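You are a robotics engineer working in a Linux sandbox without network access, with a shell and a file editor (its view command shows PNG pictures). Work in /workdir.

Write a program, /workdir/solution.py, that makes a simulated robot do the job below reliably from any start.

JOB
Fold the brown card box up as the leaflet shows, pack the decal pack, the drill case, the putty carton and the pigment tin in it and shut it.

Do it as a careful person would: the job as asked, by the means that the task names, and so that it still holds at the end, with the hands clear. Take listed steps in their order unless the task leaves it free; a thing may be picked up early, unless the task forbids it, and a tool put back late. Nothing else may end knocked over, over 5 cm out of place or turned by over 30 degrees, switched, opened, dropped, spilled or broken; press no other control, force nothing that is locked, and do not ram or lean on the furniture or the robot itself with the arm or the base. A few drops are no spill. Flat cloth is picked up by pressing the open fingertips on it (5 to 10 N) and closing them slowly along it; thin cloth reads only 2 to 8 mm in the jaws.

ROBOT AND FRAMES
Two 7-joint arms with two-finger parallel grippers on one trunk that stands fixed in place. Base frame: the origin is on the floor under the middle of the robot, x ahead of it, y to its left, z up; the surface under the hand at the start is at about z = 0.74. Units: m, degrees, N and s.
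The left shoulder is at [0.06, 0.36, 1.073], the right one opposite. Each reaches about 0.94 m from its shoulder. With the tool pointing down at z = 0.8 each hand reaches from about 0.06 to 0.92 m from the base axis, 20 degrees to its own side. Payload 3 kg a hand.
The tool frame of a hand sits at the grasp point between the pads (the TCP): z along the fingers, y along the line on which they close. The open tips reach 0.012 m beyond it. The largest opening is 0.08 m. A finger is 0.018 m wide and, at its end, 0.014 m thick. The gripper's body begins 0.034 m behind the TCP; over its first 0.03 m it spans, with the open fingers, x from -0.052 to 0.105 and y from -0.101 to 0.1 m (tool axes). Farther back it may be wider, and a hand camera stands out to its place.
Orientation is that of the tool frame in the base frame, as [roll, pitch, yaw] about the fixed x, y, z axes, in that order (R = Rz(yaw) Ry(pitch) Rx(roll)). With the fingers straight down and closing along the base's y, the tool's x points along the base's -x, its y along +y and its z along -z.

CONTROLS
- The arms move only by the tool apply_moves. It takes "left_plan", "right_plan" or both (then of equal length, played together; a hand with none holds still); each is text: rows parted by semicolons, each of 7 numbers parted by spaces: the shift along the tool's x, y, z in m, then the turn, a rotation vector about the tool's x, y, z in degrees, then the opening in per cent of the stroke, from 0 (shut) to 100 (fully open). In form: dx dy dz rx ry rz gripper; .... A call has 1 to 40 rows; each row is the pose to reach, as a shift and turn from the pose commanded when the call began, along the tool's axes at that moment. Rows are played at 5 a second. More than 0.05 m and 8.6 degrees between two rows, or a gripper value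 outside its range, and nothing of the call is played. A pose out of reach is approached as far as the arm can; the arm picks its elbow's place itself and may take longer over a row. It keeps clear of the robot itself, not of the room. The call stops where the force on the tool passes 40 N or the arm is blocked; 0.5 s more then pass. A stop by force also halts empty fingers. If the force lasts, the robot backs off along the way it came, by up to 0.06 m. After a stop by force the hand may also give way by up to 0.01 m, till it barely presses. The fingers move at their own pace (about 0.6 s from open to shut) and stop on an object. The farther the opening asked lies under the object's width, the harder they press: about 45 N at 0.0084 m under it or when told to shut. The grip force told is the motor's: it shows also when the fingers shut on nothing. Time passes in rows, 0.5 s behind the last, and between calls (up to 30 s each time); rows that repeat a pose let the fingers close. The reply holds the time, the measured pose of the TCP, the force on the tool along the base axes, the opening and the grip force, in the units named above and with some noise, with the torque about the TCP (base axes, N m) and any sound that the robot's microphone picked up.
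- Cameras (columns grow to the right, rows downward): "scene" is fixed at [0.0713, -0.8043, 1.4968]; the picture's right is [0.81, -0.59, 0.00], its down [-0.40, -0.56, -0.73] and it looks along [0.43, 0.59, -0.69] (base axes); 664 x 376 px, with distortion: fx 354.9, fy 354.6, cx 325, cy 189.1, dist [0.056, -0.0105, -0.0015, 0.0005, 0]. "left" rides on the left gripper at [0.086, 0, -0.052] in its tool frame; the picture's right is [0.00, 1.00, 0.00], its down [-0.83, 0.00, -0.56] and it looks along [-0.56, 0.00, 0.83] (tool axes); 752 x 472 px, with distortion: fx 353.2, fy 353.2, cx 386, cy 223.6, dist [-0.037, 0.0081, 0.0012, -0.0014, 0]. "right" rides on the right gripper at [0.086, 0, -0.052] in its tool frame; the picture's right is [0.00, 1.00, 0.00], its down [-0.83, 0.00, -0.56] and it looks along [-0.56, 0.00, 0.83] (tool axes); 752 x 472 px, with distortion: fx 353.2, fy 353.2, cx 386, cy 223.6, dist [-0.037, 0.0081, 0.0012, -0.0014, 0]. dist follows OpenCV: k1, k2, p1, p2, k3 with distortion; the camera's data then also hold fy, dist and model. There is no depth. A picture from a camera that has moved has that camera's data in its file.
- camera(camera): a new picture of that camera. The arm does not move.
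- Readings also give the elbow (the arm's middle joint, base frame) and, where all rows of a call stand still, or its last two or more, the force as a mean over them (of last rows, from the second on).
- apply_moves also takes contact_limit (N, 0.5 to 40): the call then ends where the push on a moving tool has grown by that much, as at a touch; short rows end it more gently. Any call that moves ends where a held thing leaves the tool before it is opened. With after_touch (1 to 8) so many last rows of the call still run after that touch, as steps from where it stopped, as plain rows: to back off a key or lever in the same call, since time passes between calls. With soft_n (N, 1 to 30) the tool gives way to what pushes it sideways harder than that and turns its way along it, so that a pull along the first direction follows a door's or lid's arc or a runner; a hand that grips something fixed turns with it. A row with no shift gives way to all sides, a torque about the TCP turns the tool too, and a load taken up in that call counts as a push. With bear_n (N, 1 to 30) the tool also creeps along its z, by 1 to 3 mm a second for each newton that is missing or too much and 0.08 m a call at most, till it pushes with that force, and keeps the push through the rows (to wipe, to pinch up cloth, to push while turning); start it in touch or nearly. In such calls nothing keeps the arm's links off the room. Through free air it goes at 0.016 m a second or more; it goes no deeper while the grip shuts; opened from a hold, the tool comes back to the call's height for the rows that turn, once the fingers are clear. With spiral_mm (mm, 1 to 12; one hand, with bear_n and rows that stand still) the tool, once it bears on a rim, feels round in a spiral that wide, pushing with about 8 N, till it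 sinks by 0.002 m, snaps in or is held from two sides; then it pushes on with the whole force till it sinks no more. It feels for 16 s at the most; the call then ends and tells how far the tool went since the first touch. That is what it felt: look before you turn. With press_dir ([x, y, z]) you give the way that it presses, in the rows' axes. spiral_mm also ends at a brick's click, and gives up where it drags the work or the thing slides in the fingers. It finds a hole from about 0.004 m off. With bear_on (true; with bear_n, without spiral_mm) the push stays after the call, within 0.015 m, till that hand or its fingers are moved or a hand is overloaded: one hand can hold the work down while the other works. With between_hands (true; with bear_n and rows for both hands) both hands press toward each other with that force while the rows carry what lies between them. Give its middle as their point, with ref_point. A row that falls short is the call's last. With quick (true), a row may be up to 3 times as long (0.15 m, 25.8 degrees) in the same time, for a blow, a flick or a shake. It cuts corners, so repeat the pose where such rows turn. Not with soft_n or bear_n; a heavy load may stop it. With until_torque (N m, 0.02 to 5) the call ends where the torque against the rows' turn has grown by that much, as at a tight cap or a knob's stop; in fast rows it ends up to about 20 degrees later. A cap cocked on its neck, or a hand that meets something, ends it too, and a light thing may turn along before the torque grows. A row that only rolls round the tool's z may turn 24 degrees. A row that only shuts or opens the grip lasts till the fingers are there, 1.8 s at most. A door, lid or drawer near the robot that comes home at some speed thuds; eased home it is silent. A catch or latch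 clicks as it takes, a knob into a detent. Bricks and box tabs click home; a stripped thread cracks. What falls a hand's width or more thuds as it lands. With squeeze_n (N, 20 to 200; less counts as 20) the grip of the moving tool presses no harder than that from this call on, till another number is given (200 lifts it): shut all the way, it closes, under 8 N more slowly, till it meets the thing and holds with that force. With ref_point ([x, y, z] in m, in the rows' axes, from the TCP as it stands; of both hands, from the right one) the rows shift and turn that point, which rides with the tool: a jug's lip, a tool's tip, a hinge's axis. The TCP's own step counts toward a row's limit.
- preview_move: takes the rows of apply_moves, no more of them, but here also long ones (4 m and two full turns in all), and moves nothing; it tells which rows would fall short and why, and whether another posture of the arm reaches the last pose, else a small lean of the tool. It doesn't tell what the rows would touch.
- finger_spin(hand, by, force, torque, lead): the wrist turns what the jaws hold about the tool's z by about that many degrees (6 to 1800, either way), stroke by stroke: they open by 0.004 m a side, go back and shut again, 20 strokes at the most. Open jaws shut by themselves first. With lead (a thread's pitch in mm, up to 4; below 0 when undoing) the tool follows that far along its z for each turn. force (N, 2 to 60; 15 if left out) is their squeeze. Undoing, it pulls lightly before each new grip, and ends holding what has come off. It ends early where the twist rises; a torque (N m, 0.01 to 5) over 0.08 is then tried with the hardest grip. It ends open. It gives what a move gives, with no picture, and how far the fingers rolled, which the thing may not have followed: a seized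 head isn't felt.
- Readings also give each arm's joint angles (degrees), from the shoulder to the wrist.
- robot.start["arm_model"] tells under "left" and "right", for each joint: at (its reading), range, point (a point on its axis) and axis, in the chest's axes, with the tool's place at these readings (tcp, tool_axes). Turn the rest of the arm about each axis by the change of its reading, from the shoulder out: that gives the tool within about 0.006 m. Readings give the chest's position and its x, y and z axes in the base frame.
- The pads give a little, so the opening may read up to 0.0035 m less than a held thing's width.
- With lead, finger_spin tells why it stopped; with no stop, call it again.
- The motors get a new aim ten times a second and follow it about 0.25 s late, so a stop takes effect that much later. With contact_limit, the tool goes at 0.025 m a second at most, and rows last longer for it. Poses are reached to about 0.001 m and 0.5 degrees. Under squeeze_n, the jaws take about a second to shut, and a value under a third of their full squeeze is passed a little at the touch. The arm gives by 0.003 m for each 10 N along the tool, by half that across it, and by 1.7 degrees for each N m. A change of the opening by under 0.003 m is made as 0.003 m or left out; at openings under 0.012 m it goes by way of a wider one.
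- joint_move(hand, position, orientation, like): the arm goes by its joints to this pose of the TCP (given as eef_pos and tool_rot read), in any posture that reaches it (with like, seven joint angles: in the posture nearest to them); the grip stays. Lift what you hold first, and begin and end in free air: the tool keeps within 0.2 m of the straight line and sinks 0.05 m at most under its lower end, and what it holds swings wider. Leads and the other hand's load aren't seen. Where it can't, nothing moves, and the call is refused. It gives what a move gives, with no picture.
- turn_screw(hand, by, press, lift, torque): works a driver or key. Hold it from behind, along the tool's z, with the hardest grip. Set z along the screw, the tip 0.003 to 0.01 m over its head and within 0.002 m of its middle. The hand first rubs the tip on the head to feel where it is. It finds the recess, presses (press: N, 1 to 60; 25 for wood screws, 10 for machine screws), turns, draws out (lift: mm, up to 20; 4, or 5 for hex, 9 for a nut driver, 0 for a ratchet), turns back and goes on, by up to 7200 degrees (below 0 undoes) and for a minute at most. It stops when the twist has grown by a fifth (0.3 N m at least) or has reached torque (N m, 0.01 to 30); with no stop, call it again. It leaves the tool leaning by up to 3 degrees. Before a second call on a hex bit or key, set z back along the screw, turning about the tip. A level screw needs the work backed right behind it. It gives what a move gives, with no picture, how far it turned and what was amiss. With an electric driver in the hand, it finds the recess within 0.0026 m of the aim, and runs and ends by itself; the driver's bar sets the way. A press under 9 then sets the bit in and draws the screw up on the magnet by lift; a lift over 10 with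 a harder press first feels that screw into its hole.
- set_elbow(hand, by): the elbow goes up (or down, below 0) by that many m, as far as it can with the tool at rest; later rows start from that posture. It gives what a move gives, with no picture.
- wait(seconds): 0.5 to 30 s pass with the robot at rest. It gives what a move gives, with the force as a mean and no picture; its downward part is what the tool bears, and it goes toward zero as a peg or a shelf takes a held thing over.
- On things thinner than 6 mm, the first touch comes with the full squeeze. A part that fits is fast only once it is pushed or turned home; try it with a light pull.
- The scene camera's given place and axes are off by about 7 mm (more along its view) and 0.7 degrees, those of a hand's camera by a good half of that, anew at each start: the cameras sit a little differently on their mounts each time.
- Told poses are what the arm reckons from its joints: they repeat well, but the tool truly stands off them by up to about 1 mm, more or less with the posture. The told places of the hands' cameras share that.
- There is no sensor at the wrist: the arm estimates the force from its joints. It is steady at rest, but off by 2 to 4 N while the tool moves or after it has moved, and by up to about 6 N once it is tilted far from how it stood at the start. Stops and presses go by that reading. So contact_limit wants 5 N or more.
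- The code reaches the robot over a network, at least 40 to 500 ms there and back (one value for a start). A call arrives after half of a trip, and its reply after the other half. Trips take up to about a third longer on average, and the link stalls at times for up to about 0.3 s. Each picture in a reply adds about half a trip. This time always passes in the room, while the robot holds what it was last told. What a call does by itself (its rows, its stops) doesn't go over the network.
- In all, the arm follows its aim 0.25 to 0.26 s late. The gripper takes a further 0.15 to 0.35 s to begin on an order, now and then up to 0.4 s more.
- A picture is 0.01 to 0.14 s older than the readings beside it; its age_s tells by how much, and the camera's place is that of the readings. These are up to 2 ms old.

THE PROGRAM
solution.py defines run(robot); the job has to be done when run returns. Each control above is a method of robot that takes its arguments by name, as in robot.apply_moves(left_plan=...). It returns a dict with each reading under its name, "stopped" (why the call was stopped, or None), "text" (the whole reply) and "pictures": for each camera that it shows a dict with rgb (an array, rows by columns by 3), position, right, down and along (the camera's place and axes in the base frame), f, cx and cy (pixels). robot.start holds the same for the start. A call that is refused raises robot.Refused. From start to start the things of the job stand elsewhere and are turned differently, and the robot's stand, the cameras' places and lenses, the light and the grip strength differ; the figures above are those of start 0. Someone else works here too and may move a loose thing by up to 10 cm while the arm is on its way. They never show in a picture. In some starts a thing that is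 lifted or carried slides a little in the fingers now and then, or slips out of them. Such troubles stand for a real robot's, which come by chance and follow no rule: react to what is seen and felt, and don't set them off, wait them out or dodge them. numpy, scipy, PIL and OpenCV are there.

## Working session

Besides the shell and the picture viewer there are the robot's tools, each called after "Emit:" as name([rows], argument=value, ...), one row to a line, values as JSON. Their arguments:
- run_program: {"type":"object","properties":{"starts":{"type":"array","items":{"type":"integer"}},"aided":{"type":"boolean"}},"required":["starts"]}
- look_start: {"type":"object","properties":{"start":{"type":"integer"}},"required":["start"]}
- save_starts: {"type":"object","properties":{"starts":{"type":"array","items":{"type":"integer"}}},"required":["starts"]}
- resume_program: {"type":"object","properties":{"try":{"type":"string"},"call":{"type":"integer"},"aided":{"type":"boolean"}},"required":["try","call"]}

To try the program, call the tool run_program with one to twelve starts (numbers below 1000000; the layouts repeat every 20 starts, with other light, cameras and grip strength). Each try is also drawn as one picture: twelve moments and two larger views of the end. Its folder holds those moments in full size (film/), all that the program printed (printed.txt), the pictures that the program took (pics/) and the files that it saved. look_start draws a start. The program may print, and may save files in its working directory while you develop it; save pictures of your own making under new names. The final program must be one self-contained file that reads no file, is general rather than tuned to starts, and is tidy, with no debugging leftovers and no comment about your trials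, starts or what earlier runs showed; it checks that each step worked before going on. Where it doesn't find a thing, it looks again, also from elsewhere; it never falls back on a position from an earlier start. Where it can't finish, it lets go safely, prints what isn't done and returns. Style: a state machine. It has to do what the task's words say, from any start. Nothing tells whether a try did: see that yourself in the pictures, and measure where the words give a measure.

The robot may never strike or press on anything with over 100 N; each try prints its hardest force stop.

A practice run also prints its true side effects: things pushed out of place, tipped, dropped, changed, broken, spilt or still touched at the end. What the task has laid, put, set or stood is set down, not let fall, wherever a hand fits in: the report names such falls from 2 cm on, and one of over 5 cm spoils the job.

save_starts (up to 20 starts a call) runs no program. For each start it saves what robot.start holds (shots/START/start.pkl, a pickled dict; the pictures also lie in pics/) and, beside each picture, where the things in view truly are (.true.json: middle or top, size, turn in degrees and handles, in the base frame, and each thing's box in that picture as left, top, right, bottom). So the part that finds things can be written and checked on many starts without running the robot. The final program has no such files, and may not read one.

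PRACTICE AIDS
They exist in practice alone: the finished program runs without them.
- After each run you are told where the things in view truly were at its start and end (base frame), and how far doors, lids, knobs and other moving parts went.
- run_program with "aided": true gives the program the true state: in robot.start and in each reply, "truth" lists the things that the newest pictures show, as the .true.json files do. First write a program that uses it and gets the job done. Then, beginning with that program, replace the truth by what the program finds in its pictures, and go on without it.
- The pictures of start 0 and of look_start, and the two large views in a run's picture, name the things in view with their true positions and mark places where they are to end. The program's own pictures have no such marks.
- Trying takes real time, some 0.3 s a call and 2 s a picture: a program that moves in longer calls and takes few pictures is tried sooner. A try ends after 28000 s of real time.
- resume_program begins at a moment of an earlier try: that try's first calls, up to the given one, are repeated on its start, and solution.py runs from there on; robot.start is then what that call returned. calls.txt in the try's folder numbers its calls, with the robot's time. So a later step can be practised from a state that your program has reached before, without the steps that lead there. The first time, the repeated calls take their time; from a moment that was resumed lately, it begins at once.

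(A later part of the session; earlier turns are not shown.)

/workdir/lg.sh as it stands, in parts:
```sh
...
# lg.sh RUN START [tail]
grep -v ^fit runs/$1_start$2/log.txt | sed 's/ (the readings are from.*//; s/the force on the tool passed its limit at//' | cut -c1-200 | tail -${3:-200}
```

Emit:
run_program(starts=[60,61,67,68,70,71,72,73,74,75,76,77], aided=true)

```text
start 60: the program ran to its end; ended at 642 s after 270 calls; force stops 0; side effects: none; picture: runs/084_start60/film.png
truly, at the start (base frame, m): brown card box middle [0.416, -0.226, 0.741], turned 166.0 degrees; decal pack middle [0.406, 0.125, 0.756], turned -54.0 degrees; brown card box inside top [0.415, -0.227, 0.743], turned 166.0 degrees; drill case middle [0.383, 0.053, 0.756], turned -45.0 degrees; putty carton middle [0.464, 0.162, 0.757], turned -47.0 degrees; pigment tin middle [0.299, 0.068, 0.757], turned -50.0 degrees; supplies board middle [0.394, 0.102, 0.744], turned -50.0 degrees; brown card box inner wall middle [0.454, -0.073, 0.741], turned to -0.0 degrees (shut 90.0, open 0.0); brown card box wall top middle [0.447, -0.101, 0.741], turned to -0.0 degrees (shut 90.0, open 0.0); brown card box left back ear middle [0.506, -0.349, 0.741], turned to 0.0 degrees (shut 90.0, open 0.0); brown card box back wall middle [0.392, -0.321, 0.741], turned to -0.0 degrees (shut 90.0, open 0.0); brown card box left side middle [0.53, -0.255, 0.741], turned to -0.0 degrees (shut 90.0, open 0.0); folded blue t-shirt middle [0.687, 0.341, 0.771], turned -89.0 degrees; brown card box left lid wing middle [0.472, -0.44, 0.741], turned to 0.0 degrees (shut 90.0, open 0.0); brown card box front wall middle [0.44, -0.13, 0.741], turned to -0.0 degrees (shut 90.0, open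 0.0); brown card box lid middle [0.369, -0.411, 0.741], turned to 0.0 degrees (shut 90.0, open 0.0)
truly, at the end (base frame, m): brown card box middle [0.444, -0.225, 0.741], turned 179.0 degrees; brown card box wall top middle [0.444, -0.156, 0.794], turned to 92.7 degrees (shut 90.0, open 0.0); brown card box lid middle [0.444, -0.232, 0.791], turned to 95.0 degrees (shut 90.0, open 0.0); brown card box inner wall middle [0.444, -0.16, 0.768], turned to 86.6 degrees (shut 90.0, open 0.0); brown card box front wall middle [0.444, -0.153, 0.768], turned to 89.5 degrees (shut 90.0, open 0.0); brown card box lid flap middle [0.444, -0.165, 0.766], turned to 84.6 degrees (shut 90.0, open 0.0); brown card box right front ear middle [0.382, -0.156, 0.768], turned to 89.6 degrees (shut 90.0, open 0.0); brown card box right lid wing middle [0.36, -0.229, 0.771], turned to 99.9 degrees (shut 90.0, open 0.0); brown card box left lid wing middle [0.527, -0.231, 0.771], turned to 99.9 degrees (shut 90.0, open 0.0); brown card box right side middle [0.352, -0.224, 0.768], turned to 90.0 degrees (shut 90.0, open 0.0); brown card box left side middle [0.535, -0.226, 0.768], turned to 89.8 degrees (shut 90.0, open 0.0); brown card box back wall middle [0.443, -0.298, 0.768], turned to 87.8 degrees (shut 90.0, open 0.0); supplies board middle [0.394, 0.102, 0.744], turned -50.0 degrees; box leaflet middle [0.741, -0.312, 0.873], turned -81.0 degrees
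truly, parts that move: brown card box inner wall turns from 90 (shut) to 0 (open) degrees: -0 at the start, -0 to 106.4 on the way, 86.6 at the end; brown card box wall top turns from 90 (shut) to 0 (open) degrees: -0 at the start, -0.7 to 98 on the way, 92.7 at the end; brown card box left back ear turns from 90 (shut) to 0 (open) degrees: 0 at the start, -30.8 to 165.6 on the way, 89.5 at the end; brown card box back wall turns from 90 (shut) to 0 (open) degrees: -0 at the start, -0.3 to 90.6 on the way, 87.8 at the end; brown card box left side turns from 90 (shut) to 0 (open) degrees: -0 at the start, -0 to 149.3 on the way, 89.8 at the end; brown card box left lid wing turns from 90 (shut) to 0 (open) degrees: 0 at the start, 0 to 172 on the way, 99.9 at the end; brown card box front wall turns from 90 (shut) to 0 (open) degrees: -0 at the start, -0.1 to 90.8 on the way, 89.5 at the end; brown card box lid turns from 90 (shut) to 0 (open) degrees: 0 at the start, -1.3 to 95 on the way, 95 at the end
The box is folded, packed and shut.

start 61: the simulator could not run this start; take another

start 67: the simulator could not run this start; take another

start 68: the program ran to its end; ended at 660 s after 262 calls; force stops 0; side effects: none; picture: runs/084_start68/film.png
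truly, at the start (base frame, m): brown card box middle [0.523, -0.212, 0.741], turned -160.0 degrees; decal pack middle [0.538, 0.167, 0.756], turned -95.0 degrees; brown card box inside top [0.523, -0.213, 0.743], turned -160.0 degrees; drill case middle [0.473, 0.129, 0.756], turned -86.0 degrees; putty carton middle [0.606, 0.156, 0.757], turned -88.0 degrees; pigment tin middle [0.42, 0.195, 0.757], turned -91.0 degrees; supplies board middle [0.514, 0.158, 0.744], turned -91.0 degrees; brown card box left side middle [0.634, -0.171, 0.741], turned to -0.0 degrees (shut 90.0, open 0.0); box leaflet middle [0.831, -0.121, 0.873], turned -77.0 degrees; brown card box left back ear middle [0.667, -0.262, 0.741], turned to 0.0 degrees (shut 90.0, open 0.0); brown card box left front ear middle [0.6, -0.079, 0.741], turned to -0.0 degrees (shut 90.0, open 0.0); brown card box back wall middle [0.557, -0.304, 0.741], turned to -0.0 degrees (shut 90.0, open 0.0); brown card box front wall middle [0.489, -0.119, 0.741], turned to -0.0 degrees (shut 90.0, open 0.0); brown card box left lid wing middle [0.69, -0.357, 0.741], turned to 0.0 degrees (shut 90.0, open 0.0); brown card box wall top middle [0.479, -0.091, 0.741], turned to -0.0 degrees (shut 90.0, open 0.0); brown card box lid middle [0.589, -0.391, 0.741], turned to 0.0 degrees (shut 90.0, open 0.0)
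truly, at the end (base frame, m): brown card box middle [0.545, -0.181, 0.741], turned -177.0 degrees; brown card box wall top middle [0.541, -0.112, 0.794], turned to 91.1 degrees (shut 90.0, open 0.0); brown card box lid middle [0.545, -0.188, 0.791], turned to 94.9 degrees (shut 90.0, open 0.0); brown card box inner wall middle [0.541, -0.116, 0.768], turned to 88.4 degrees (shut 90.0, open 0.0); brown card box front wall middle [0.541, -0.109, 0.768], turned to 89.5 degrees (shut 90.0, open 0.0); brown card box lid flap middle [0.541, -0.121, 0.766], turned to 84.6 degrees (shut 90.0, open 0.0); brown card box right front ear middle [0.479, -0.116, 0.768], turned to 89.6 degrees (shut 90.0, open 0.0); brown card box right lid wing middle [0.461, -0.19, 0.772], turned to 99.8 degrees (shut 90.0, open 0.0); brown card box left lid wing middle [0.628, -0.181, 0.772], turned to 100.2 degrees (shut 90.0, open 0.0); brown card box right side middle [0.453, -0.186, 0.768], turned to 89.8 degrees (shut 90.0, open 0.0); brown card box left side middle [0.636, -0.176, 0.768], turned to 89.7 degrees (shut 90.0, open 0.0); brown card box back wall middle [0.549, -0.253, 0.768], turned to 87.8 degrees (shut 90.0, open 0.0); brown card box right back ear middle [0.486, -0.253, 0.768], turned to 89.5 degrees (shut 90.0, open 0.0); box leaflet middle [0.831, -0.121, 0.873], turned -77.0 degrees; supplies board middle [0.514, 0.158, 0.744], turned -91.0 degrees
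truly, parts that move: brown card box left side turns from 90 (shut) to 0 (open) degrees: -0 at the start, -0 to 148.5 on the way, 89.7 at the end; brown card box left back ear turns from 90 (shut) to 0 (open) degrees: 0 at the start, -28 to 163.2 on the way, 89.5 at the end; brown card box left front ear turns from 90 (shut) to 0 (open) degrees: -0 at the start, -27.8 to 164.1 on the way, 89.6 at the end; brown card box back wall turns from 90 (shut) to 0 (open) degrees: -0 at the start, -2.2 to 90.6 on the way, 87.8 at the end; brown card box front wall turns from 90 (shut) to 0 (open) degrees: -0 at the start, -0.2 to 90.9 on the way, 89.5 at the end; brown card box left lid wing turns from 90 (shut) to 0 (open) degrees: 0 at the start, 0 to 172 on the way, 100.2 at the end; brown card box wall top turns from 90 (shut) to 0 (open) degrees: -0 at the start, -0.7 to 96.8 on the way, 91.1 at the end; brown card box lid turns from 90 (shut) to 0 (open) degrees: 0 at the start, -0.9 to 94.9 on the way, 94.9 at the end
pick: a move ended early (stopped in row 4 (left hand): the force on the tool changed by as much as was asked)
The box is folded, packed and shut.

start 70: the program ran to its end; ended at 803 s after 278 calls; force stops 4, the hardest at 47 N; side effects: none; picture: runs/084_start70/film.png
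truly, at the start (base frame, m): brown card box middle [0.436, -0.178, 0.741], turned -178.0 degrees; decal pack middle [0.627, 0.169, 0.756], turned -97.0 degrees; brown card box inside top [0.436, -0.18, 0.743], turned -178.0 degrees; drill case middle [0.561, 0.133, 0.756], turned -88.0 degrees; putty carton middle [0.694, 0.156, 0.757], turned -90.0 degrees; pigment tin middle [0.509, 0.2, 0.757], turned -93.0 degrees; brown card box left side middle [0.554, -0.175, 0.741], turned to -0.0 degrees (shut 90.0, open 0.0); folded blue t-shirt middle [0.737, 0.391, 0.771], turned -89.0 degrees; brown card box left front ear middle [0.551, -0.078, 0.741], turned to -0.0 degrees (shut 90.0, open 0.0); brown card box left back ear middle [0.556, -0.273, 0.741], turned to 0.0 degrees (shut 90.0, open 0.0); supplies board middle [0.603, 0.161, 0.744], turned -93.0 degrees; folded blue t-shirt middle [0.747, 0.395, 0.75], turned -91.0 degrees; brown card box front wall middle [0.433, -0.08, 0.741], turned to -0.0 degrees (shut 90.0, open 0.0); brown card box back wall middle [0.438, -0.277, 0.741], turned to -0.0 degrees (shut 90.0, open 0.0); brown card box wall top middle [0.432, -0.05, 0.741], turned to -0.0 degrees (shut 90.0, open 0.0); brown card box inner wall middle [0.431, -0.021, 0.741], turned to 0.0 degrees (shut 90.0, open 0.0)
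truly, at the end (base frame, m): brown card box middle [0.509, -0.203, 0.742], turned -177.0 degrees; brown card box inside top [0.509, -0.205, 0.743], turned -177.0 degrees; drill case middle [0.561, 0.133, 0.756], turned -88.0 degrees; pigment tin middle [0.509, 0.2, 0.757], turned -93.0 degrees; brown card box inner wall middle [0.504, -0.083, 0.789], turned to 74.3 degrees (shut 90.0, open 0.0); brown card box lid flap middle [0.522, -0.483, 0.742], turned to 1.0 degrees (shut 90.0, open 0.0); brown card box lid middle [0.518, -0.395, 0.742], turned to 0.0 degrees (shut 90.0, open 0.0); brown card box right front ear middle [0.443, -0.141, 0.769], turned to 95.6 degrees (shut 90.0, open 0.0); brown card box left front ear middle [0.569, -0.135, 0.769], turned to 95.3 degrees (shut 90.0, open 0.0); brown card box wall top middle [0.503, -0.079, 0.762], turned to 8.4 degrees (shut 90.0, open 0.0); brown card box front wall middle [0.505, -0.107, 0.751], turned to 21.2 degrees (shut 90.0, open 0.0); brown card box right lid wing middle [0.411, -0.403, 0.742], turned to 1.0 degrees (shut 90.0, open 0.0); brown card box right side middle [0.417, -0.208, 0.768], turned to 88.8 degrees (shut 90.0, open 0.0); brown card box left lid wing middle [0.625, -0.393, 0.742], turned to 0.6 degrees (shut 90.0, open 0.0); brown card box left side middle [0.601, -0.199, 0.768], turned to 87.9 degrees (shut 90.0, open 0.0); brown card box back wall middle [0.513, -0.302, 0.742], turned to -0.1 degrees (shut 90.0, open 0.0)
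truly, parts that move: brown card box left side turns from 90 (shut) to 0 (open) degrees: -0 at the start, -0 to 149.2 on the way, 87.9 at the end; brown card box left front ear turns from 90 (shut) to 0 (open) degrees: -0 at the start, -30.3 to 162.8 on the way, 95.3 at the end; brown card box left back ear turns from 90 (shut) to 0 (open) degrees: 0 at the start, -30.7 to 163.7 on the way, 94.2 at the end; brown card box front wall turns from 90 (shut) to 0 (open) degrees: -0 at the start, -0.2 to 90.9 on the way, 21.2 at the end; brown card box back wall turns from 90 (shut) to 0 (open) degrees: -0 at the start, -0.7 to 1 on the way, -0.1 at the end; brown card box wall top turns from 90 (shut) to 0 (open) degrees: -0 at the start, -0.7 to 20.6 on the way, 8.4 at the end; brown card box inner wall turns from 90 (shut) to 0 (open) degrees: 0 at the start, 0 to 132.3 on the way, 74.3 at the end; brown card box left lid wing turns from 90 (shut) to 0 (open) degrees: 0 at the start, 0 to 0.6 on the way, 0.6 at the end
fold: a move ended early (stopped in row 3 (left hand): the force on the tool passed its limit at 47 N (the readings are from after the stop))
fold: a move ended early (stopped in row 7 (right hand): the force on the tool passed its limit at 40 N (the readings are from after the stop))
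fold: a move ended early (stopped in row 5 (right hand): the force on the tool passed its limit at 40 N (the readings are from after the stop))
fold: a move ended early (stopped in row 7 (right hand): the force on the tool passed its limit at 40 N (the readings are from after the stop))
grip: the front wall is not in the fingers
grip: the front wall is not in the fingers
grip: the front wall is not in the fingers
grip: the front wall is not in the fingers
grip: the front wall is not in the fingers
grip: the front wall is not in the fingers
grip: the front wall is not in the fingers
Not done: wing, flap, back wall, decal pack, drill case, pigment tin, putty carton, lid, lid press

start 71: the simulator could not run this start; take another

start 72: the simulator could not run this start; take another

start 73: the program ran to its end; ended at 717 s after 241 calls; force stops 6, the hardest at 49 N; side effects: none; picture: runs/084_start73/film.png
truly, at the start (base frame, m): brown card box middle [0.528, -0.108, 0.741], turned -176.0 degrees; decal pack middle [0.511, 0.215, 0.756], turned -90.0 degrees; brown card box inside top [0.528, -0.11, 0.743], turned -176.0 degrees; drill case middle [0.451, 0.171, 0.756], turned -81.0 degrees; putty carton middle [0.58, 0.21, 0.757], turned -83.0 degrees; pigment tin middle [0.391, 0.232, 0.757], turned -86.0 degrees; box leaflet middle [0.838, -0.03, 0.873], turned -86.0 degrees; brown card box left side middle [0.646, -0.099, 0.741], turned to -0.0 degrees (shut 90.0, open 0.0); brown card box left back ear middle [0.653, -0.196, 0.741], turned to 0.0 degrees (shut 90.0, open 0.0); supplies board middle [0.488, 0.204, 0.744], turned -86.0 degrees; brown card box left front ear middle [0.638, -0.001, 0.741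], turned to -0.0 degrees (shut 90.0, open 0.0); brown card box back wall middle [0.536, -0.206, 0.741], turned to -0.0 degrees (shut 90.0, open 0.0); brown card box left lid wing middle [0.65, -0.293, 0.741], turned to 0.0 degrees (shut 90.0, open 0.0); brown card box front wall middle [0.52, -0.01, 0.741], turned to -0.0 degrees (shut 90.0, open 0.0); brown card box lid middle [0.543, -0.299, 0.741], turned to 0.0 degrees (shut 90.0, open 0.0); brown card box wall top middle [0.518, 0.02, 0.741], turned to -0.0 degrees (shut 90.0, open 0.0)
truly, at the end (base frame, m): brown card box middle [0.49, -0.187, 0.742], turned 179.0 degrees; decal pack middle [0.511, 0.215, 0.756], turned -90.0 degrees; brown card box inside top [0.49, -0.189, 0.744], turned 179.0 degrees; drill case middle [0.451, 0.171, 0.756], turned -81.0 degrees; putty carton middle [0.58, 0.21, 0.757], turned -83.0 degrees; pigment tin middle [0.391, 0.232, 0.757], turned -86.0 degrees; brown card box inner wall middle [0.492, -0.099, 0.807], turned to 61.1 degrees (shut 90.0, open 0.0); brown card box wall top middle [0.492, -0.081, 0.785], turned to 24.6 degrees (shut 90.0, open 0.0); brown card box front wall middle [0.492, -0.099, 0.762], turned to 50.5 degrees (shut 90.0, open 0.0); brown card box lid middle [0.486, -0.379, 0.741], turned to 1.6 degrees (shut 90.0, open 0.0); brown card box right front ear middle [0.429, -0.117, 0.768], turned to 89.5 degrees (shut 90.0, open 0.0); brown card box left front ear middle [0.555, -0.122, 0.769], turned to 94.3 degrees (shut 90.0, open 0.0); brown card box back wall middle [0.488, -0.286, 0.742], turned to -2.2 degrees (shut 90.0, open 0.0); brown card box left back ear middle [0.552, -0.256, 0.771], turned to 91.9 degrees (shut 90.0, open 0.0); brown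 card box right back ear middle [0.426, -0.252, 0.77], turned to 93.7 degrees (shut 90.0, open 0.0); brown card box lid flap middle [0.484, -0.467, 0.742], turned to 0.9 degrees (shut 90.0, open 0.0)
truly, parts that move: brown card box left side turns from 90 (shut) to 0 (open) degrees: -0 at the start, -0 to 148.8 on the way, 87.7 at the end; brown card box left back ear turns from 90 (shut) to 0 (open) degrees: 0 at the start, -29.2 to 166.6 on the way, 91.9 at the end; brown card box left front ear turns from 90 (shut) to 0 (open) degrees: -0 at the start, -28.8 to 163.5 on the way, 94.3 at the end; brown card box back wall turns from 90 (shut) to 0 (open) degrees: -0 at the start, -10.8 to 1.3 on the way, -2.2 at the end; brown card box left lid wing turns from 90 (shut) to 0 (open) degrees: 0 at the start, 0 to 0.9 on the way, 0.9 at the end; brown card box front wall turns from 90 (shut) to 0 (open) degrees: -0 at the start, -0.2 to 91.1 on the way, 50.5 at the end; brown card box lid turns from 90 (shut) to 0 (open) degrees: 0 at the start, 0 to 7.8 on the way, 1.6 at the end; brown card box wall top turns from 90 (shut) to 0 (open) degrees: -0 at the start, -0.7 to 60 on the way, 24.6 at the end
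fold: a move ended early (stopped in row 3 (left hand): the force on the tool passed its limit at 49 N (the readings are from after the stop))
fold: a move ended early (stopped in row 7 (right hand): the force on the tool passed its limit at 40 N (the readings are from after the stop))
fold: a move ended early (stopped in row 6 (right hand): the force on the tool passed its limit at 40 N (the readings are from after the stop))
fold: a move ended early (stopped in row 5 (right hand): the force on the tool passed its limit at 40 N (the readings are from after the stop))
fold: a move ended early (stopped in row 7 (right hand): the force on the tool passed its limit at 40 N (the readings are from after the stop))
fold: a move ended early (stopped in row 5 (right hand): the force on the tool passed its limit at 40 N (the readings are from after the stop))
Not done: inner wall, wing, flap, back wall, decal pack, drill case, pigment tin, putty carton, lid, lid press

start 74: the program ran to its end; ended at 809 s after 282 calls; force stops 9, the hardest at 40 N; side effects: none; picture: runs/084_start74/film.png
truly, at the start (base frame, m): brown card box middle [0.549, -0.284, 0.741], turned -169.0 degrees; decal pack middle [0.499, 0.182, 0.756], turned 14.0 degrees; brown card box inside top [0.549, -0.285, 0.743], turned -169.0 degrees; drill case middle [0.557, 0.134, 0.756], turned 23.0 degrees; putty carton middle [0.487, 0.25, 0.757], turned 21.0 degrees; pigment tin middle [0.513, 0.061, 0.757], turned 18.0 degrees; supplies board middle [0.516, 0.162, 0.744], turned 18.0 degrees; folded blue t-shirt middle [0.787, 0.341, 0.771], turned -89.0 degrees; brown card box right side middle [0.433, -0.306, 0.741], turned to -0.0 degrees (shut 90.0, open 0.0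); brown card box right front ear middle [0.415, -0.21, 0.741], turned to -0.0 degrees (shut 90.0, open 0.0); brown card box front wall middle [0.53, -0.187, 0.741], turned to -0.0 degrees (shut 90.0, open 0.0); folded blue t-shirt middle [0.797, 0.345, 0.75], turned -91.0 degrees; brown card box wall top middle [0.525, -0.158, 0.741], turned to -0.0 degrees (shut 90.0, open 0.0); brown card box right back ear middle [0.452, -0.402, 0.741], turned to 0.0 degrees (shut 90.0, open 0.0); brown card box inner wall middle [0.519, -0.129, 0.741], turned to -0.0 degrees (shut 90.0, open 0.0); brown card box back wall middle [0.568, -0.38, 0.741], turned to -0.0 degrees (shut 90.0, open 0.0)
truly, at the end (base frame, m): brown card box middle [0.494, -0.226, 0.742], turned 179.0 degrees; decal pack middle [0.499, 0.182, 0.756], turned 14.0 degrees; brown card box inside top [0.494, -0.227, 0.743], turned 179.0 degrees; drill case middle [0.557, 0.134, 0.756], turned 23.0 degrees; putty carton middle [0.487, 0.25, 0.757], turned 21.0 degrees; pigment tin middle [0.513, 0.061, 0.757], turned 18.0 degrees; brown card box inner wall middle [0.495, -0.139, 0.807], turned to 52.9 degrees (shut 90.0, open 0.0); brown card box wall top middle [0.495, -0.12, 0.786], turned to 32.8 degrees (shut 90.0, open 0.0); brown card box front wall middle [0.495, -0.137, 0.762], turned to 50.9 degrees (shut 90.0, open 0.0); brown card box lid middle [0.491, -0.417, 0.741], turned to 0.1 degrees (shut 90.0, open 0.0); brown card box left front ear middle [0.558, -0.157, 0.769], turned to 88.0 degrees (shut 90.0, open 0.0); brown card box right front ear middle [0.433, -0.158, 0.768], turned to 93.5 degrees (shut 90.0, open 0.0); brown card box back wall middle [0.493, -0.324, 0.742], turned to -0.1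 degrees (shut 90.0, open 0.0); brown card box lid flap middle [0.49, -0.505, 0.742], turned to 1.4 degrees (shut 90.0, open 0.0); brown card box left back ear middle [0.556, -0.293, 0.769], turned to 93.9 degrees (shut 90.0, open 0.0); brown card box right back ear middle [0.431, -0.292, 0.768], turned to 92.7 degrees (shut 90.0, open 0.0)
truly, parts that move: brown card box right side turns from 90 (shut) to 0 (open) degrees: -0 at the start, -0 to 154.6 on the way, 90.6 at the end; brown card box right front ear turns from 90 (shut) to 0 (open) degrees: -0 at the start, -50.4 to 165 on the way, 93.5 at the end; brown card box front wall turns from 90 (shut) to 0 (open) degrees: -0 at the start, -0.2 to 91.1 on the way, 50.9 at the end; brown card box wall top turns from 90 (shut) to 0 (open) degrees: -0 at the start, -0.7 to 97.3 on the way, 32.8 at the end; brown card box right back ear turns from 90 (shut) to 0 (open) degrees: 0 at the start, -50.7 to 162.6 on the way, 92.7 at the end; brown card box inner wall turns from 90 (shut) to 0 (open) degrees: -0 at the start, -0 to 109.5 on the way, 52.9 at the end; brown card box back wall turns from 90 (shut) to 0 (open) degrees: -0 at the start, -0.8 to 2.9 on the way, -0.1 at the end; brown card box right lid wing turns from 90 (shut) to 0 (open) degrees: 0 at the start, 0 to 1.5 on the way, 1.4 at the end
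fold: a move ended early (stopped in row 3 (left hand): the force on the tool passed its limit at 40 N (the readings are from after the stop))
fold: a move ended early (stopped in row 2 (left hand): the force on the tool passed its limit at 40 N (the readings are from after the stop))
fold: a move ended early (stopped in row 8 (left hand): the force on the tool passed its limit at 40 N (the readings are from after the stop))
fold: a move ended early (stopped in row 7 (right hand): the force on the tool passed its limit at 40 N (the readings are from after the stop))
fold: a move ended early (stopped in row 5 (right hand): the force on the tool passed its limit at 40 N (the readings are from after the stop))
fold: a move ended early (stopped in row 7 (right hand): the force on the tool passed its limit at 40 N (the readings are from after the stop))
fold: a move ended early (stopped in row 6 (right hand): the force on the tool passed its limit at 40 N (the readings are from after the stop))
fold: a move ended early (stopped in row 6 (right hand): the force on the tool passed its limit at 40 N (the readings are from after the stop))
fold: a move ended early (stopped in row 7 (right hand): the force on the tool passed its limit at 40 N (the readings are from after the stop))
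Not done: inner wall, wing, flap, back wall, decal pack, drill case, pigment tin, putty carton, lid, lid press

start 75: the program ran to its end; ended at 654 s after 255 calls; force stops 0; side effects: none; picture: runs/084_start75/film.png
truly, at the start (base frame, m): brown card box middle [0.457, -0.275, 0.741], turned 172.0 degrees; decal pack middle [0.478, 0.102, 0.756], turned -94.0 degrees; brown card box inside top [0.457, -0.277, 0.743], turned 172.0 degrees; drill case middle [0.414, 0.062, 0.756], turned -85.0 degrees; putty carton middle [0.546, 0.092, 0.757], turned -87.0 degrees; pigment tin middle [0.359, 0.127, 0.757], turned -90.0 degrees; brown card box back wall middle [0.444, -0.373, 0.741], turned to -0.0 degrees (shut 90.0, open 0.0); brown card box left back ear middle [0.561, -0.388, 0.741], turned to 0.0 degrees (shut 90.0, open 0.0); brown card box left side middle [0.574, -0.291, 0.741], turned to -0.0 degrees (shut 90.0, open 0.0); brown card box lid middle [0.431, -0.465, 0.741], turned to 0.0 degrees (shut 90.0, open 0.0); brown card box left lid wing middle [0.536, -0.482, 0.741], turned to 0.0 degrees (shut 90.0, open 0.0); brown card box right back ear middle [0.327, -0.356, 0.741], turned to 0.0 degrees (shut 90.0, open 0.0); brown card box right side middle [0.34, -0.259, 0.741], turned to -0.0 degrees (shut 90.0, open 0.0); brown card box front wall middle [0.471, -0.178, 0.741], turned to -0.0 degrees (shut 90.0, open 0.0); brown card box left front ear middle [0.587, -0.195, 0.741], turned to -0.0 degrees (shut 90.0, open 0.0); brown card box right lid wing middle [0.325, -0.453, 0.741], turned to 0.0 degrees (shut 90.0, open 0.0)
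truly, at the end (base frame, m): brown card box middle [0.494, -0.239, 0.741], turned -172.0 degrees; brown card box wall top middle [0.484, -0.172, 0.795], turned to 90.2 degrees (shut 90.0, open 0.0); brown card box lid middle [0.495, -0.246, 0.791], turned to 94.5 degrees (shut 90.0, open 0.0); brown card box inner wall middle [0.485, -0.175, 0.768], turned to 89.1 degrees (shut 90.0, open 0.0); brown card box front wall middle [0.484, -0.168, 0.768], turned to 89.5 degrees (shut 90.0, open 0.0); brown card box lid flap middle [0.485, -0.18, 0.766], turned to 85.3 degrees (shut 90.0, open 0.0); brown card box right front ear middle [0.423, -0.181, 0.768], turned to 89.6 degrees (shut 90.0, open 0.0); brown card box left lid wing middle [0.577, -0.231, 0.771], turned to 100.5 degrees (shut 90.0, open 0.0); brown card box right lid wing middle [0.413, -0.256, 0.771], turned to 100.4 degrees (shut 90.0, open 0.0); brown card box left side middle [0.585, -0.226, 0.768], turned to 89.7 degrees (shut 90.0, open 0.0); brown card box right side middle [0.404, -0.253, 0.768], turned to 89.7 degrees (shut 90.0, open 0.0); brown card box back wall middle [0.505, -0.311, 0.768], turned to 88.4 degrees (shut 90.0, open 0.0); brown card box right back ear middle [0.443, -0.316, 0.768], turned to 89.5 degrees (shut 90.0, open 0.0); supplies board middle [0.454, 0.092, 0.744], turned -90.0 degrees; box leaflet middle [0.814, -0.183, 0.873], turned -104.0 degrees
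truly, parts that move: brown card box back wall turns from 90 (shut) to 0 (open) degrees: -0 at the start, -0.3 to 90.6 on the way, 88.4 at the end; brown card box left back ear turns from 90 (shut) to 0 (open) degrees: 0 at the start, -30.6 to 164.5 on the way, 89.5 at the end; brown card box left side turns from 90 (shut) to 0 (open) degrees: -0 at the start, -0 to 149.2 on the way, 89.7 at the end; brown card box lid turns from 90 (shut) to 0 (open) degrees: 0 at the start, -1.3 to 94.5 on the way, 94.5 at the end; brown card box left lid wing turns from 90 (shut) to 0 (open) degrees: 0 at the start, 0 to 172 on the way, 100.5 at the end; brown card box right back ear turns from 90 (shut) to 0 (open) degrees: 0 at the start, -40.7 to 163.3 on the way, 89.5 at the end; brown card box right side turns from 90 (shut) to 0 (open) degrees: -0 at the start, -0 to 151.9 on the way, 89.7 at the end; brown card box front wall turns from 90 (shut) to 0 (open) degrees: -0 at the start, -0.1 to 90.8 on the way, 89.5 at the end
pick: nothing of the right width is in the fingers
The box is folded, packed and shut.

start 76: the program ran to its end; ended at 789 s after 309 calls; force stops 0; side effects: none; picture: runs/084_start76/film.png
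truly, at the start (base frame, m): brown card box middle [0.445, -0.175, 0.741], turned 152.0 degrees; decal pack middle [0.484, 0.186, 0.756], turned 77.0 degrees; brown card box inside top [0.444, -0.176, 0.743], turned 152.0 degrees; drill case middle [0.553, 0.215, 0.756], turned 86.0 degrees; putty carton middle [0.418, 0.206, 0.757], turned 84.0 degrees; pigment tin middle [0.597, 0.143, 0.757], turned 81.0 degrees; box leaflet middle [0.799, -0.089, 0.873], turned -86.0 degrees; supplies board middle [0.509, 0.192, 0.744], turned 81.0 degrees; brown card box left front ear middle [0.595, -0.145, 0.741], turned to -0.0 degrees (shut 90.0, open 0.0); brown card box left side middle [0.549, -0.231, 0.741], turned to -0.0 degrees (shut 90.0, open 0.0); brown card box wall top middle [0.505, -0.062, 0.741], turned to -0.0 degrees (shut 90.0, open 0.0); brown card box inner wall middle [0.519, -0.036, 0.741], turned to -0.0 degrees (shut 90.0, open 0.0); brown card box front wall middle [0.491, -0.088, 0.741], turned to -0.0 degrees (shut 90.0, open 0.0); brown card box left back ear middle [0.502, -0.317, 0.741], turned to 0.0 degrees (shut 90.0, open 0.0); folded blue t-shirt middle [0.687, 0.44, 0.771], turned -89.0 degrees; brown card box right front ear middle [0.387, -0.033, 0.741], turned to -0.0 degrees (shut 90.0, open 0.0)
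truly, at the end (base frame, m): brown card box middle [0.504, -0.215, 0.741], turned -171.0 degrees; brown card box wall top middle [0.493, -0.148, 0.794], turned to 91.8 degrees (shut 90.0, open 0.0); brown card box lid middle [0.505, -0.222, 0.791], turned to 95.0 degrees (shut 90.0, open 0.0); brown card box inner wall middle [0.494, -0.151, 0.768], turned to 87.4 degrees (shut 90.0, open 0.0); brown card box front wall middle [0.493, -0.144, 0.768], turned to 89.5 degrees (shut 90.0, open 0.0); brown card box lid flap middle [0.494, -0.156, 0.766], turned to 84.7 degrees (shut 90.0, open 0.0); brown card box right front ear middle [0.432, -0.157, 0.768], turned to 89.6 degrees (shut 90.0, open 0.0); brown card box left lid wing middle [0.587, -0.207, 0.771], turned to 99.8 degrees (shut 90.0, open 0.0); brown card box right lid wing middle [0.422, -0.233, 0.771], turned to 100.0 degrees (shut 90.0, open 0.0); brown card box left side middle [0.594, -0.201, 0.768], turned to 89.9 degrees (shut 90.0, open 0.0); brown card box right side middle [0.413, -0.229, 0.768], turned to 90.1 degrees (shut 90.0, open 0.0); brown card box back wall middle [0.515, -0.287, 0.768], turned to 87.8 degrees (shut 90.0, open 0.0); brown card box right back ear middle [0.453, -0.293, 0.768], turned to 89.5 degrees (shut 90.0, open 0.0); box leaflet middle [0.799, -0.089, 0.873], turned -86.0 degrees; supplies board middle [0.509, 0.192, 0.744], turned 81.0 degrees
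truly, parts that move: brown card box left front ear turns from 90 (shut) to 0 (open) degrees: -0 at the start, -28.8 to 164.4 on the way, 89.6 at the end; brown card box left side turns from 90 (shut) to 0 (open) degrees: -0 at the start, -0 to 148.8 on the way, 89.9 at the end; brown card box wall top turns from 90 (shut) to 0 (open) degrees: -0 at the start, -0.6 to 98.3 on the way, 91.8 at the end; brown card box inner wall turns from 90 (shut) to 0 (open) degrees: -0 at the start, -0 to 108.2 on the way, 87.4 at the end; brown card box front wall turns from 90 (shut) to 0 (open) degrees: -0 at the start, -0.2 to 90.9 on the way, 89.5 at the end; brown card box left back ear turns from 90 (shut) to 0 (open) degrees: 0 at the start, -29.2 to 164 on the way, 89.6 at the end; brown card box right front ear turns from 90 (shut) to 0 (open) degrees: -0 at the start, -38.6 to 162.7 on the way, 89.6 at the end; brown card box right back ear turns from 90 (shut) to 0 (open) degrees: 0 at the start, -38.9 to 162.7 on the way, 89.5 at the end
fold: a move ended early (out of reach)
fold: a move ended early (out of reach)
fold: a move ended early (out of reach)
fold: a move ended early (out of reach)
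fold: a move ended early (out of reach)
fold: a move ended early (out of reach)
The box is folded, packed and shut.

start 77: the program ran to its end; ended at 800 s after 281 calls; force stops 1, the hardest at 40 N; side effects: none; picture: runs/084_start77/film.png
truly, at the start (base frame, m): brown card box middle [0.479, -0.196, 0.741], turned -170.0 degrees; decal pack middle [0.489, 0.17, 0.756], turned -101.0 degrees; brown card box inside top [0.479, -0.198, 0.743], turned -170.0 degrees; drill case middle [0.42, 0.138, 0.756], turned -92.0 degrees; putty carton middle [0.555, 0.152, 0.757], turned -94.0 degrees; pigment tin middle [0.374, 0.21, 0.757], turned -97.0 degrees; brown card box back wall middle [0.495, -0.293, 0.741], turned to -0.0 degrees (shut 90.0, open 0.0); brown card box left side middle [0.596, -0.176, 0.741], turned to -0.0 degrees (shut 90.0, open 0.0); brown card box left back ear middle [0.612, -0.272, 0.741], turned to 0.0 degrees (shut 90.0, open 0.0); brown card box front wall middle [0.463, -0.099, 0.741], turned to -0.0 degrees (shut 90.0, open 0.0); brown card box lid middle [0.511, -0.385, 0.741], turned to 0.0 degrees (shut 90.0, open 0.0); brown card box left front ear middle [0.579, -0.08, 0.741], turned to -0.0 degrees (shut 90.0, open 0.0); brown card box right side middle [0.363, -0.216, 0.741], turned to -0.0 degrees (shut 90.0, open 0.0); brown card box right back ear middle [0.379, -0.312, 0.741], turned to 0.0 degrees (shut 90.0, open 0.0); brown card box left lid wing middle [0.617, -0.37, 0.741], turned to 0.0 degrees (shut 90.0, open 0.0); brown card box wall top middle [0.458, -0.07, 0.741], turned to -0.0 degrees (shut 90.0, open 0.0)
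truly, at the end (base frame, m): brown card box middle [0.486, -0.233, 0.741], turned -168.0 degrees; brown card box wall top middle [0.472, -0.166, 0.794], turned to 92.0 degrees (shut 90.0, open 0.0); brown card box lid middle [0.488, -0.24, 0.791], turned to 94.9 degrees (shut 90.0, open 0.0); brown card box inner wall middle [0.473, -0.17, 0.768], turned to 87.4 degrees (shut 90.0, open 0.0); brown card box front wall middle [0.471, -0.163, 0.768], turned to 89.5 degrees (shut 90.0, open 0.0); brown card box lid flap middle [0.474, -0.174, 0.766], turned to 84.6 degrees (shut 90.0, open 0.0); brown card box right front ear middle [0.411, -0.179, 0.768], turned to 89.6 degrees (shut 90.0, open 0.0); brown card box left lid wing middle [0.569, -0.22, 0.772], turned to 100.1 degrees (shut 90.0, open 0.0); brown card box right lid wing middle [0.406, -0.255, 0.772], turned to 100.2 degrees (shut 90.0, open 0.0); brown card box left side middle [0.576, -0.214, 0.768], turned to 89.7 degrees (shut 90.0, open 0.0); brown card box right side middle [0.397, -0.252, 0.768], turned to 90.3 degrees (shut 90.0, open 0.0); brown card box back wall middle [0.501, -0.304, 0.768], turned to 87.8 degrees (shut 90.0, open 0.0); box leaflet middle [0.778, -0.129, 0.873], turned -101.0 degrees; supplies board middle [0.464, 0.163, 0.744], turned -97.0 degrees
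truly, parts that move: brown card box back wall turns from 90 (shut) to 0 (open) degrees: -0 at the start, -1.1 to 90.6 on the way, 87.8 at the end; brown card box left side turns from 90 (shut) to 0 (open) degrees: -0 at the start, -0 to 149.4 on the way, 89.7 at the end; brown card box left back ear turns from 90 (shut) to 0 (open) degrees: 0 at the start, -31.4 to 163.7 on the way, 89.5 at the end; brown card box front wall turns from 90 (shut) to 0 (open) degrees: -0 at the start, -0.3 to 90.8 on the way, 89.5 at the end; brown card box lid turns from 90 (shut) to 0 (open) degrees: 0 at the start, -1.5 to 94.9 on the way, 94.9 at the end; brown card box left front ear turns from 90 (shut) to 0 (open) degrees: -0 at the start, -31 to 162.2 on the way, 89.6 at the end; brown card box right side turns from 90 (shut) to 0 (open) degrees: -0 at the start, -0 to 153.8 on the way, 90.3 at the end; brown card box right back ear turns from 90 (shut) to 0 (open) degrees: 0 at the start, -47.8 to 162.5 on the way, 89.5 at the end
fold: a move ended early (stopped in row 7 (right hand): the force on the tool passed its limit at 40 N (the readings are from after the stop))
The box is folded, packed and shut.
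```

```bash
cd /workdir; for s in 70 73 74; do echo "=== $s"; grep -v ^fit runs/084_start$s/log.txt | sed 's/ (the readings are from.*//; s/the force on the tool passed its limit at//' | awk '/== fold \[\(.front wall/{f=1} f' | grep -v '^!! a move\|back_off' | head -23 | cut -c1-170; done
```

```text
=== 70
== fold [('front wall', 0)] [ 500 -161  184]
#104 267s lag -0.0 table 0.7 l[-1 -151 2] g80 F[2 -2 10]
#106 272s lifted l[0 -118 45] g80 F[0 0 2] r[0 199 5] g80 F[0 5 21] T=2 | box [-0.6 2.5 -0.1] 
#108 277s pushed l[-1 -90 61] g80 F[0 -7 9] T=15 I=73
   >> 109 ['stopped in row 3 (left hand):  47 N
#109 279s trouble l[-2 -91 55] g70 F[0 0 3] r[-1 201 6] g80 F[-2 0 5] T=5 I=41
#116 293s find_box seen l[1 -73 190] g80 F[0 -1 0] r[0 187 170] g80 F[0 1 0] | box [-0.6 0.3 -0.1] 
  misread T 41/5 I 1/41
!! not made ('front wall', 0) 0 {'F': 0, 'T': 41, 'I': 1, 'S-': 86, 'S+': 86}
#120 313s hold seen l[0 -71 191] g80 F[1 -2 1] r[0 196 6] g80 F[1 -1 21]
== fold [('front wall', 0)] [ 501 -164  184]
#122 322s pushed l[0 -89 58] g80 F[1 -5 1] F=8 T=12 I=75
#123 325s gripped l[-1 -133 28] g3 F[0 -9 3] r[0 198 5] g80 F[-2 1 19] F=0 I=71 | box [-0.8 2.2 -0.1] 
#125 331s swung l[0 -59 85] g3 F[2 -4 9] F=89 T=3 I=21
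#127 338s rolled l[0 -5 47] g50 F[0 -2 7] ef-=98 T=21 I=103
#130 344s fold seen l[1 -74 190] g80 F[0 0 1] F=51 T=8 I=57 | box [-0.1 -1.5 0.1] 
  misread F 47/51 T 60/8 I 4/57
== fold [('inner wall', 0)] [ 502 -168  184]
#131 355s over l[1 -55 45] g52 F[1 -1 4] ef+=94 ef-=95 F=90 T=16 I=98
#133 361s shut l[0 -71 12] g29 F[1 -8 1] ef+=89 ef-=90 F=64 T=8 I=107 | box [-0.9 0.6 -0.1] 
#134 364s shut r[0 196 6] g80 F[1 5 19]
#135 369s shut
#136 372s more l[0 -71 12] g29 F[2 -12 8]
=== 73
== fold [('front wall', 0)] [ 487 -134  180]
#103 286s lag 0.6 table 1.1 l[-1 -151 3] g80 F[1 2 8]
#105 290s lifted l[-1 -120 45] g80 F[-1 0 -1] r[1 199 5] g80 F[0 3 18] T=3 | box [-0.4 2.5 -0.2] 
#107 296s pushed l[-1 -90 61] g80 F[2 -2 7] T=17 I=70
   >> 108 ['stopped in row 3 (left hand):  49 N
#108 298s trouble l[-3 -92 56] g70 F[0 -1 0] r[0 201 5] g80 F[0 0 3] T=6 I=41 | box [-1.9 3.5 -0.4] 
#114 312s find_box seen l[2 -73 190] g80 F[-1 0 0] r[-2 187 170] g80 F[-1 -1 0] | box [-0.7 0.4 -0.1] 
  misread T 44/6 I 5/41
!! not made ('front wall', 0) 0 {'F': -4, 'T': 44, 'I': 5, 'S-': 86, 'S+': 87}
#118 332s hold seen l[0 -70 191] g80 F[-1 0 1] r[0 196 5] g80 F[-2 -3 18]
== fold [('front wall', 0)] [ 487 -137  179]
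#120 341s pushed l[-1 -90 55] g80 F[0 -4 0] F=7 T=13 I=73
#121 345s gripped l[-2 -130 24] g3 F[-2 -4 1] r[1 198 5] g80 F[-1 2 17] F=0 I=68 | box [-0.8 4.4 -0. ] 
#123 351s swung l[-1 -60 81] g3 F[-1 -3 3] F=88 T=4 I=21
#125 358s rolled l[-2 -7 53] g51 F[2 -5 20] ef+=102 ef-=104 F=91 T=27 I=86
#128 365s fold seen l[0 -75 190] g80 F[-1 2 1] F=51 T=12 I=49 | box [-0.6 -1. -0.1] 
  misread T 51/12 I 6/49
== fold [('inner wall', 0)] [ 488 -143  179]
#129 376s over l[1 -56 44] g52 F[-2 1 4] ef+=96 ef-=96 F=90 T=24 I=91
#131 382s shut l[2 -66 15] g30 F[1 10 1] r[2 188 5] g80 F[-1 -10 18] ef+=90 ef-=90 T=16 I=134 B=-11 L=8 | box [0.1 -7. 0.1] 3
#132 386s shut l[0 -72 15] g9 F[-2 -8 8] r[2 192 5] g80 F[-1 -1 17] T=57 I=122 B=-0 L=0 | box [-0.7 -4. -0.1] 
#133 390s more l[0 -72 15] g9 F[1 -10 15]
#134 392s more l[0 -72 15] g9 F[4 -13 24] T=59 I=120
=== 74
== fold [('front wall', 0)] [ 494 -205  189]
#155 415s lag -0.3 table 1.0 l[0 -151 3] g80 F[1 -1 8]
#157 420s lifted l[-1 -121 46] g80 F[-1 -9 0] r[0 199 5] g80 F[0 7 17] F=2 T=26 I=19 | box [1. 3.4 -0.3] 
#159 426s pushed l[-1 -90 58] g80 F[-3 -4 0] F=6 T=59
#160 430s gripped l[0 -128 29] g3 F[0 4 -1] T=55 I=16 | box [1.1 2.3 -0.2] 
#162 435s swung l[0 -60 80] g3 F[1 -4 -1] r[0 197 5] g80 F[0 4 18] F=88 T=20 I=2 B=2 | box [1.2 2.3 -0.2] 3
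#164 442s rolled l[-1 -8 53] g52 F[2 -8 18] S+=90 S-=87 ef+=107 F=91 T=71 I=33 B=0
#167 449s fold seen l[0 -73 190] g80 F[0 -2 -3] F=51 T=38 I=16 | box [1.4 -0.5 0. ] 
  misread T 52/38 I 4/16
== fold [('inner wall', 0)] [ 494 -208  188]
#168 461s over l[0 -55 46] g52 F[-1 0 3] ef+=96 F=91 T=76 I=32
   >> 170 ['stopped in row 7 (right hand):  40 N
#170 465s trouble l[1 -63 15] g9 F[0 -1 0] r[-1 194 6] g80 F[1 2 1] ef+=90 ef-=90 T=71 I=110 | box [1.6 5.6 0.1] 
#177 482s find_box seen l[-1 -75 190] g80 F[1 -1 -1] r[1 185 170] g80 F[1 0 0] | box [1.4 0.3 -0. ] 
  misread T 87/70 I 100/108
!! not made ('inner wall', 0) 0 {'F': 90, 'T': 87, 'I': 100, 'S-': 88, 'S+': 89}
#181 497s hold seen l[1 -71 190] g80 F[0 -1 -1] r[-1 196 5] g80 F[-2 -2 19]
== fold [('inner wall', 0)] [ 495 -213  188]
#182 505s over l[0 -52 39] g48 F[0 -2 0] F=86 T=57 I=66
#184 512s shut l[0 -70 14] g29 F[0 -9 2] r[0 198 5] g80 F[0 4 18] ef+=94 ef-=100 F=62 T=13 I=107 | box [0.9 3.2 -0.2] 1
   >> 185 ['stopped in row 5 (right hand):  40 N
#185 514s trouble l[-1 -67 13] g29 F[1 2 0] r[0 201 6] g80 F[1 0 2] ef+=96 ef-=93 T=24 I=96 | box [0.3 8.3 -0.3] 
#192 531s find_box seen l[0 -78 190] g80 F[0 0 -2] r[0 183 170] g80 F[2 -1 0] F=51 T=34 I=54 | box [1.3 0.8 -0.1] 
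```

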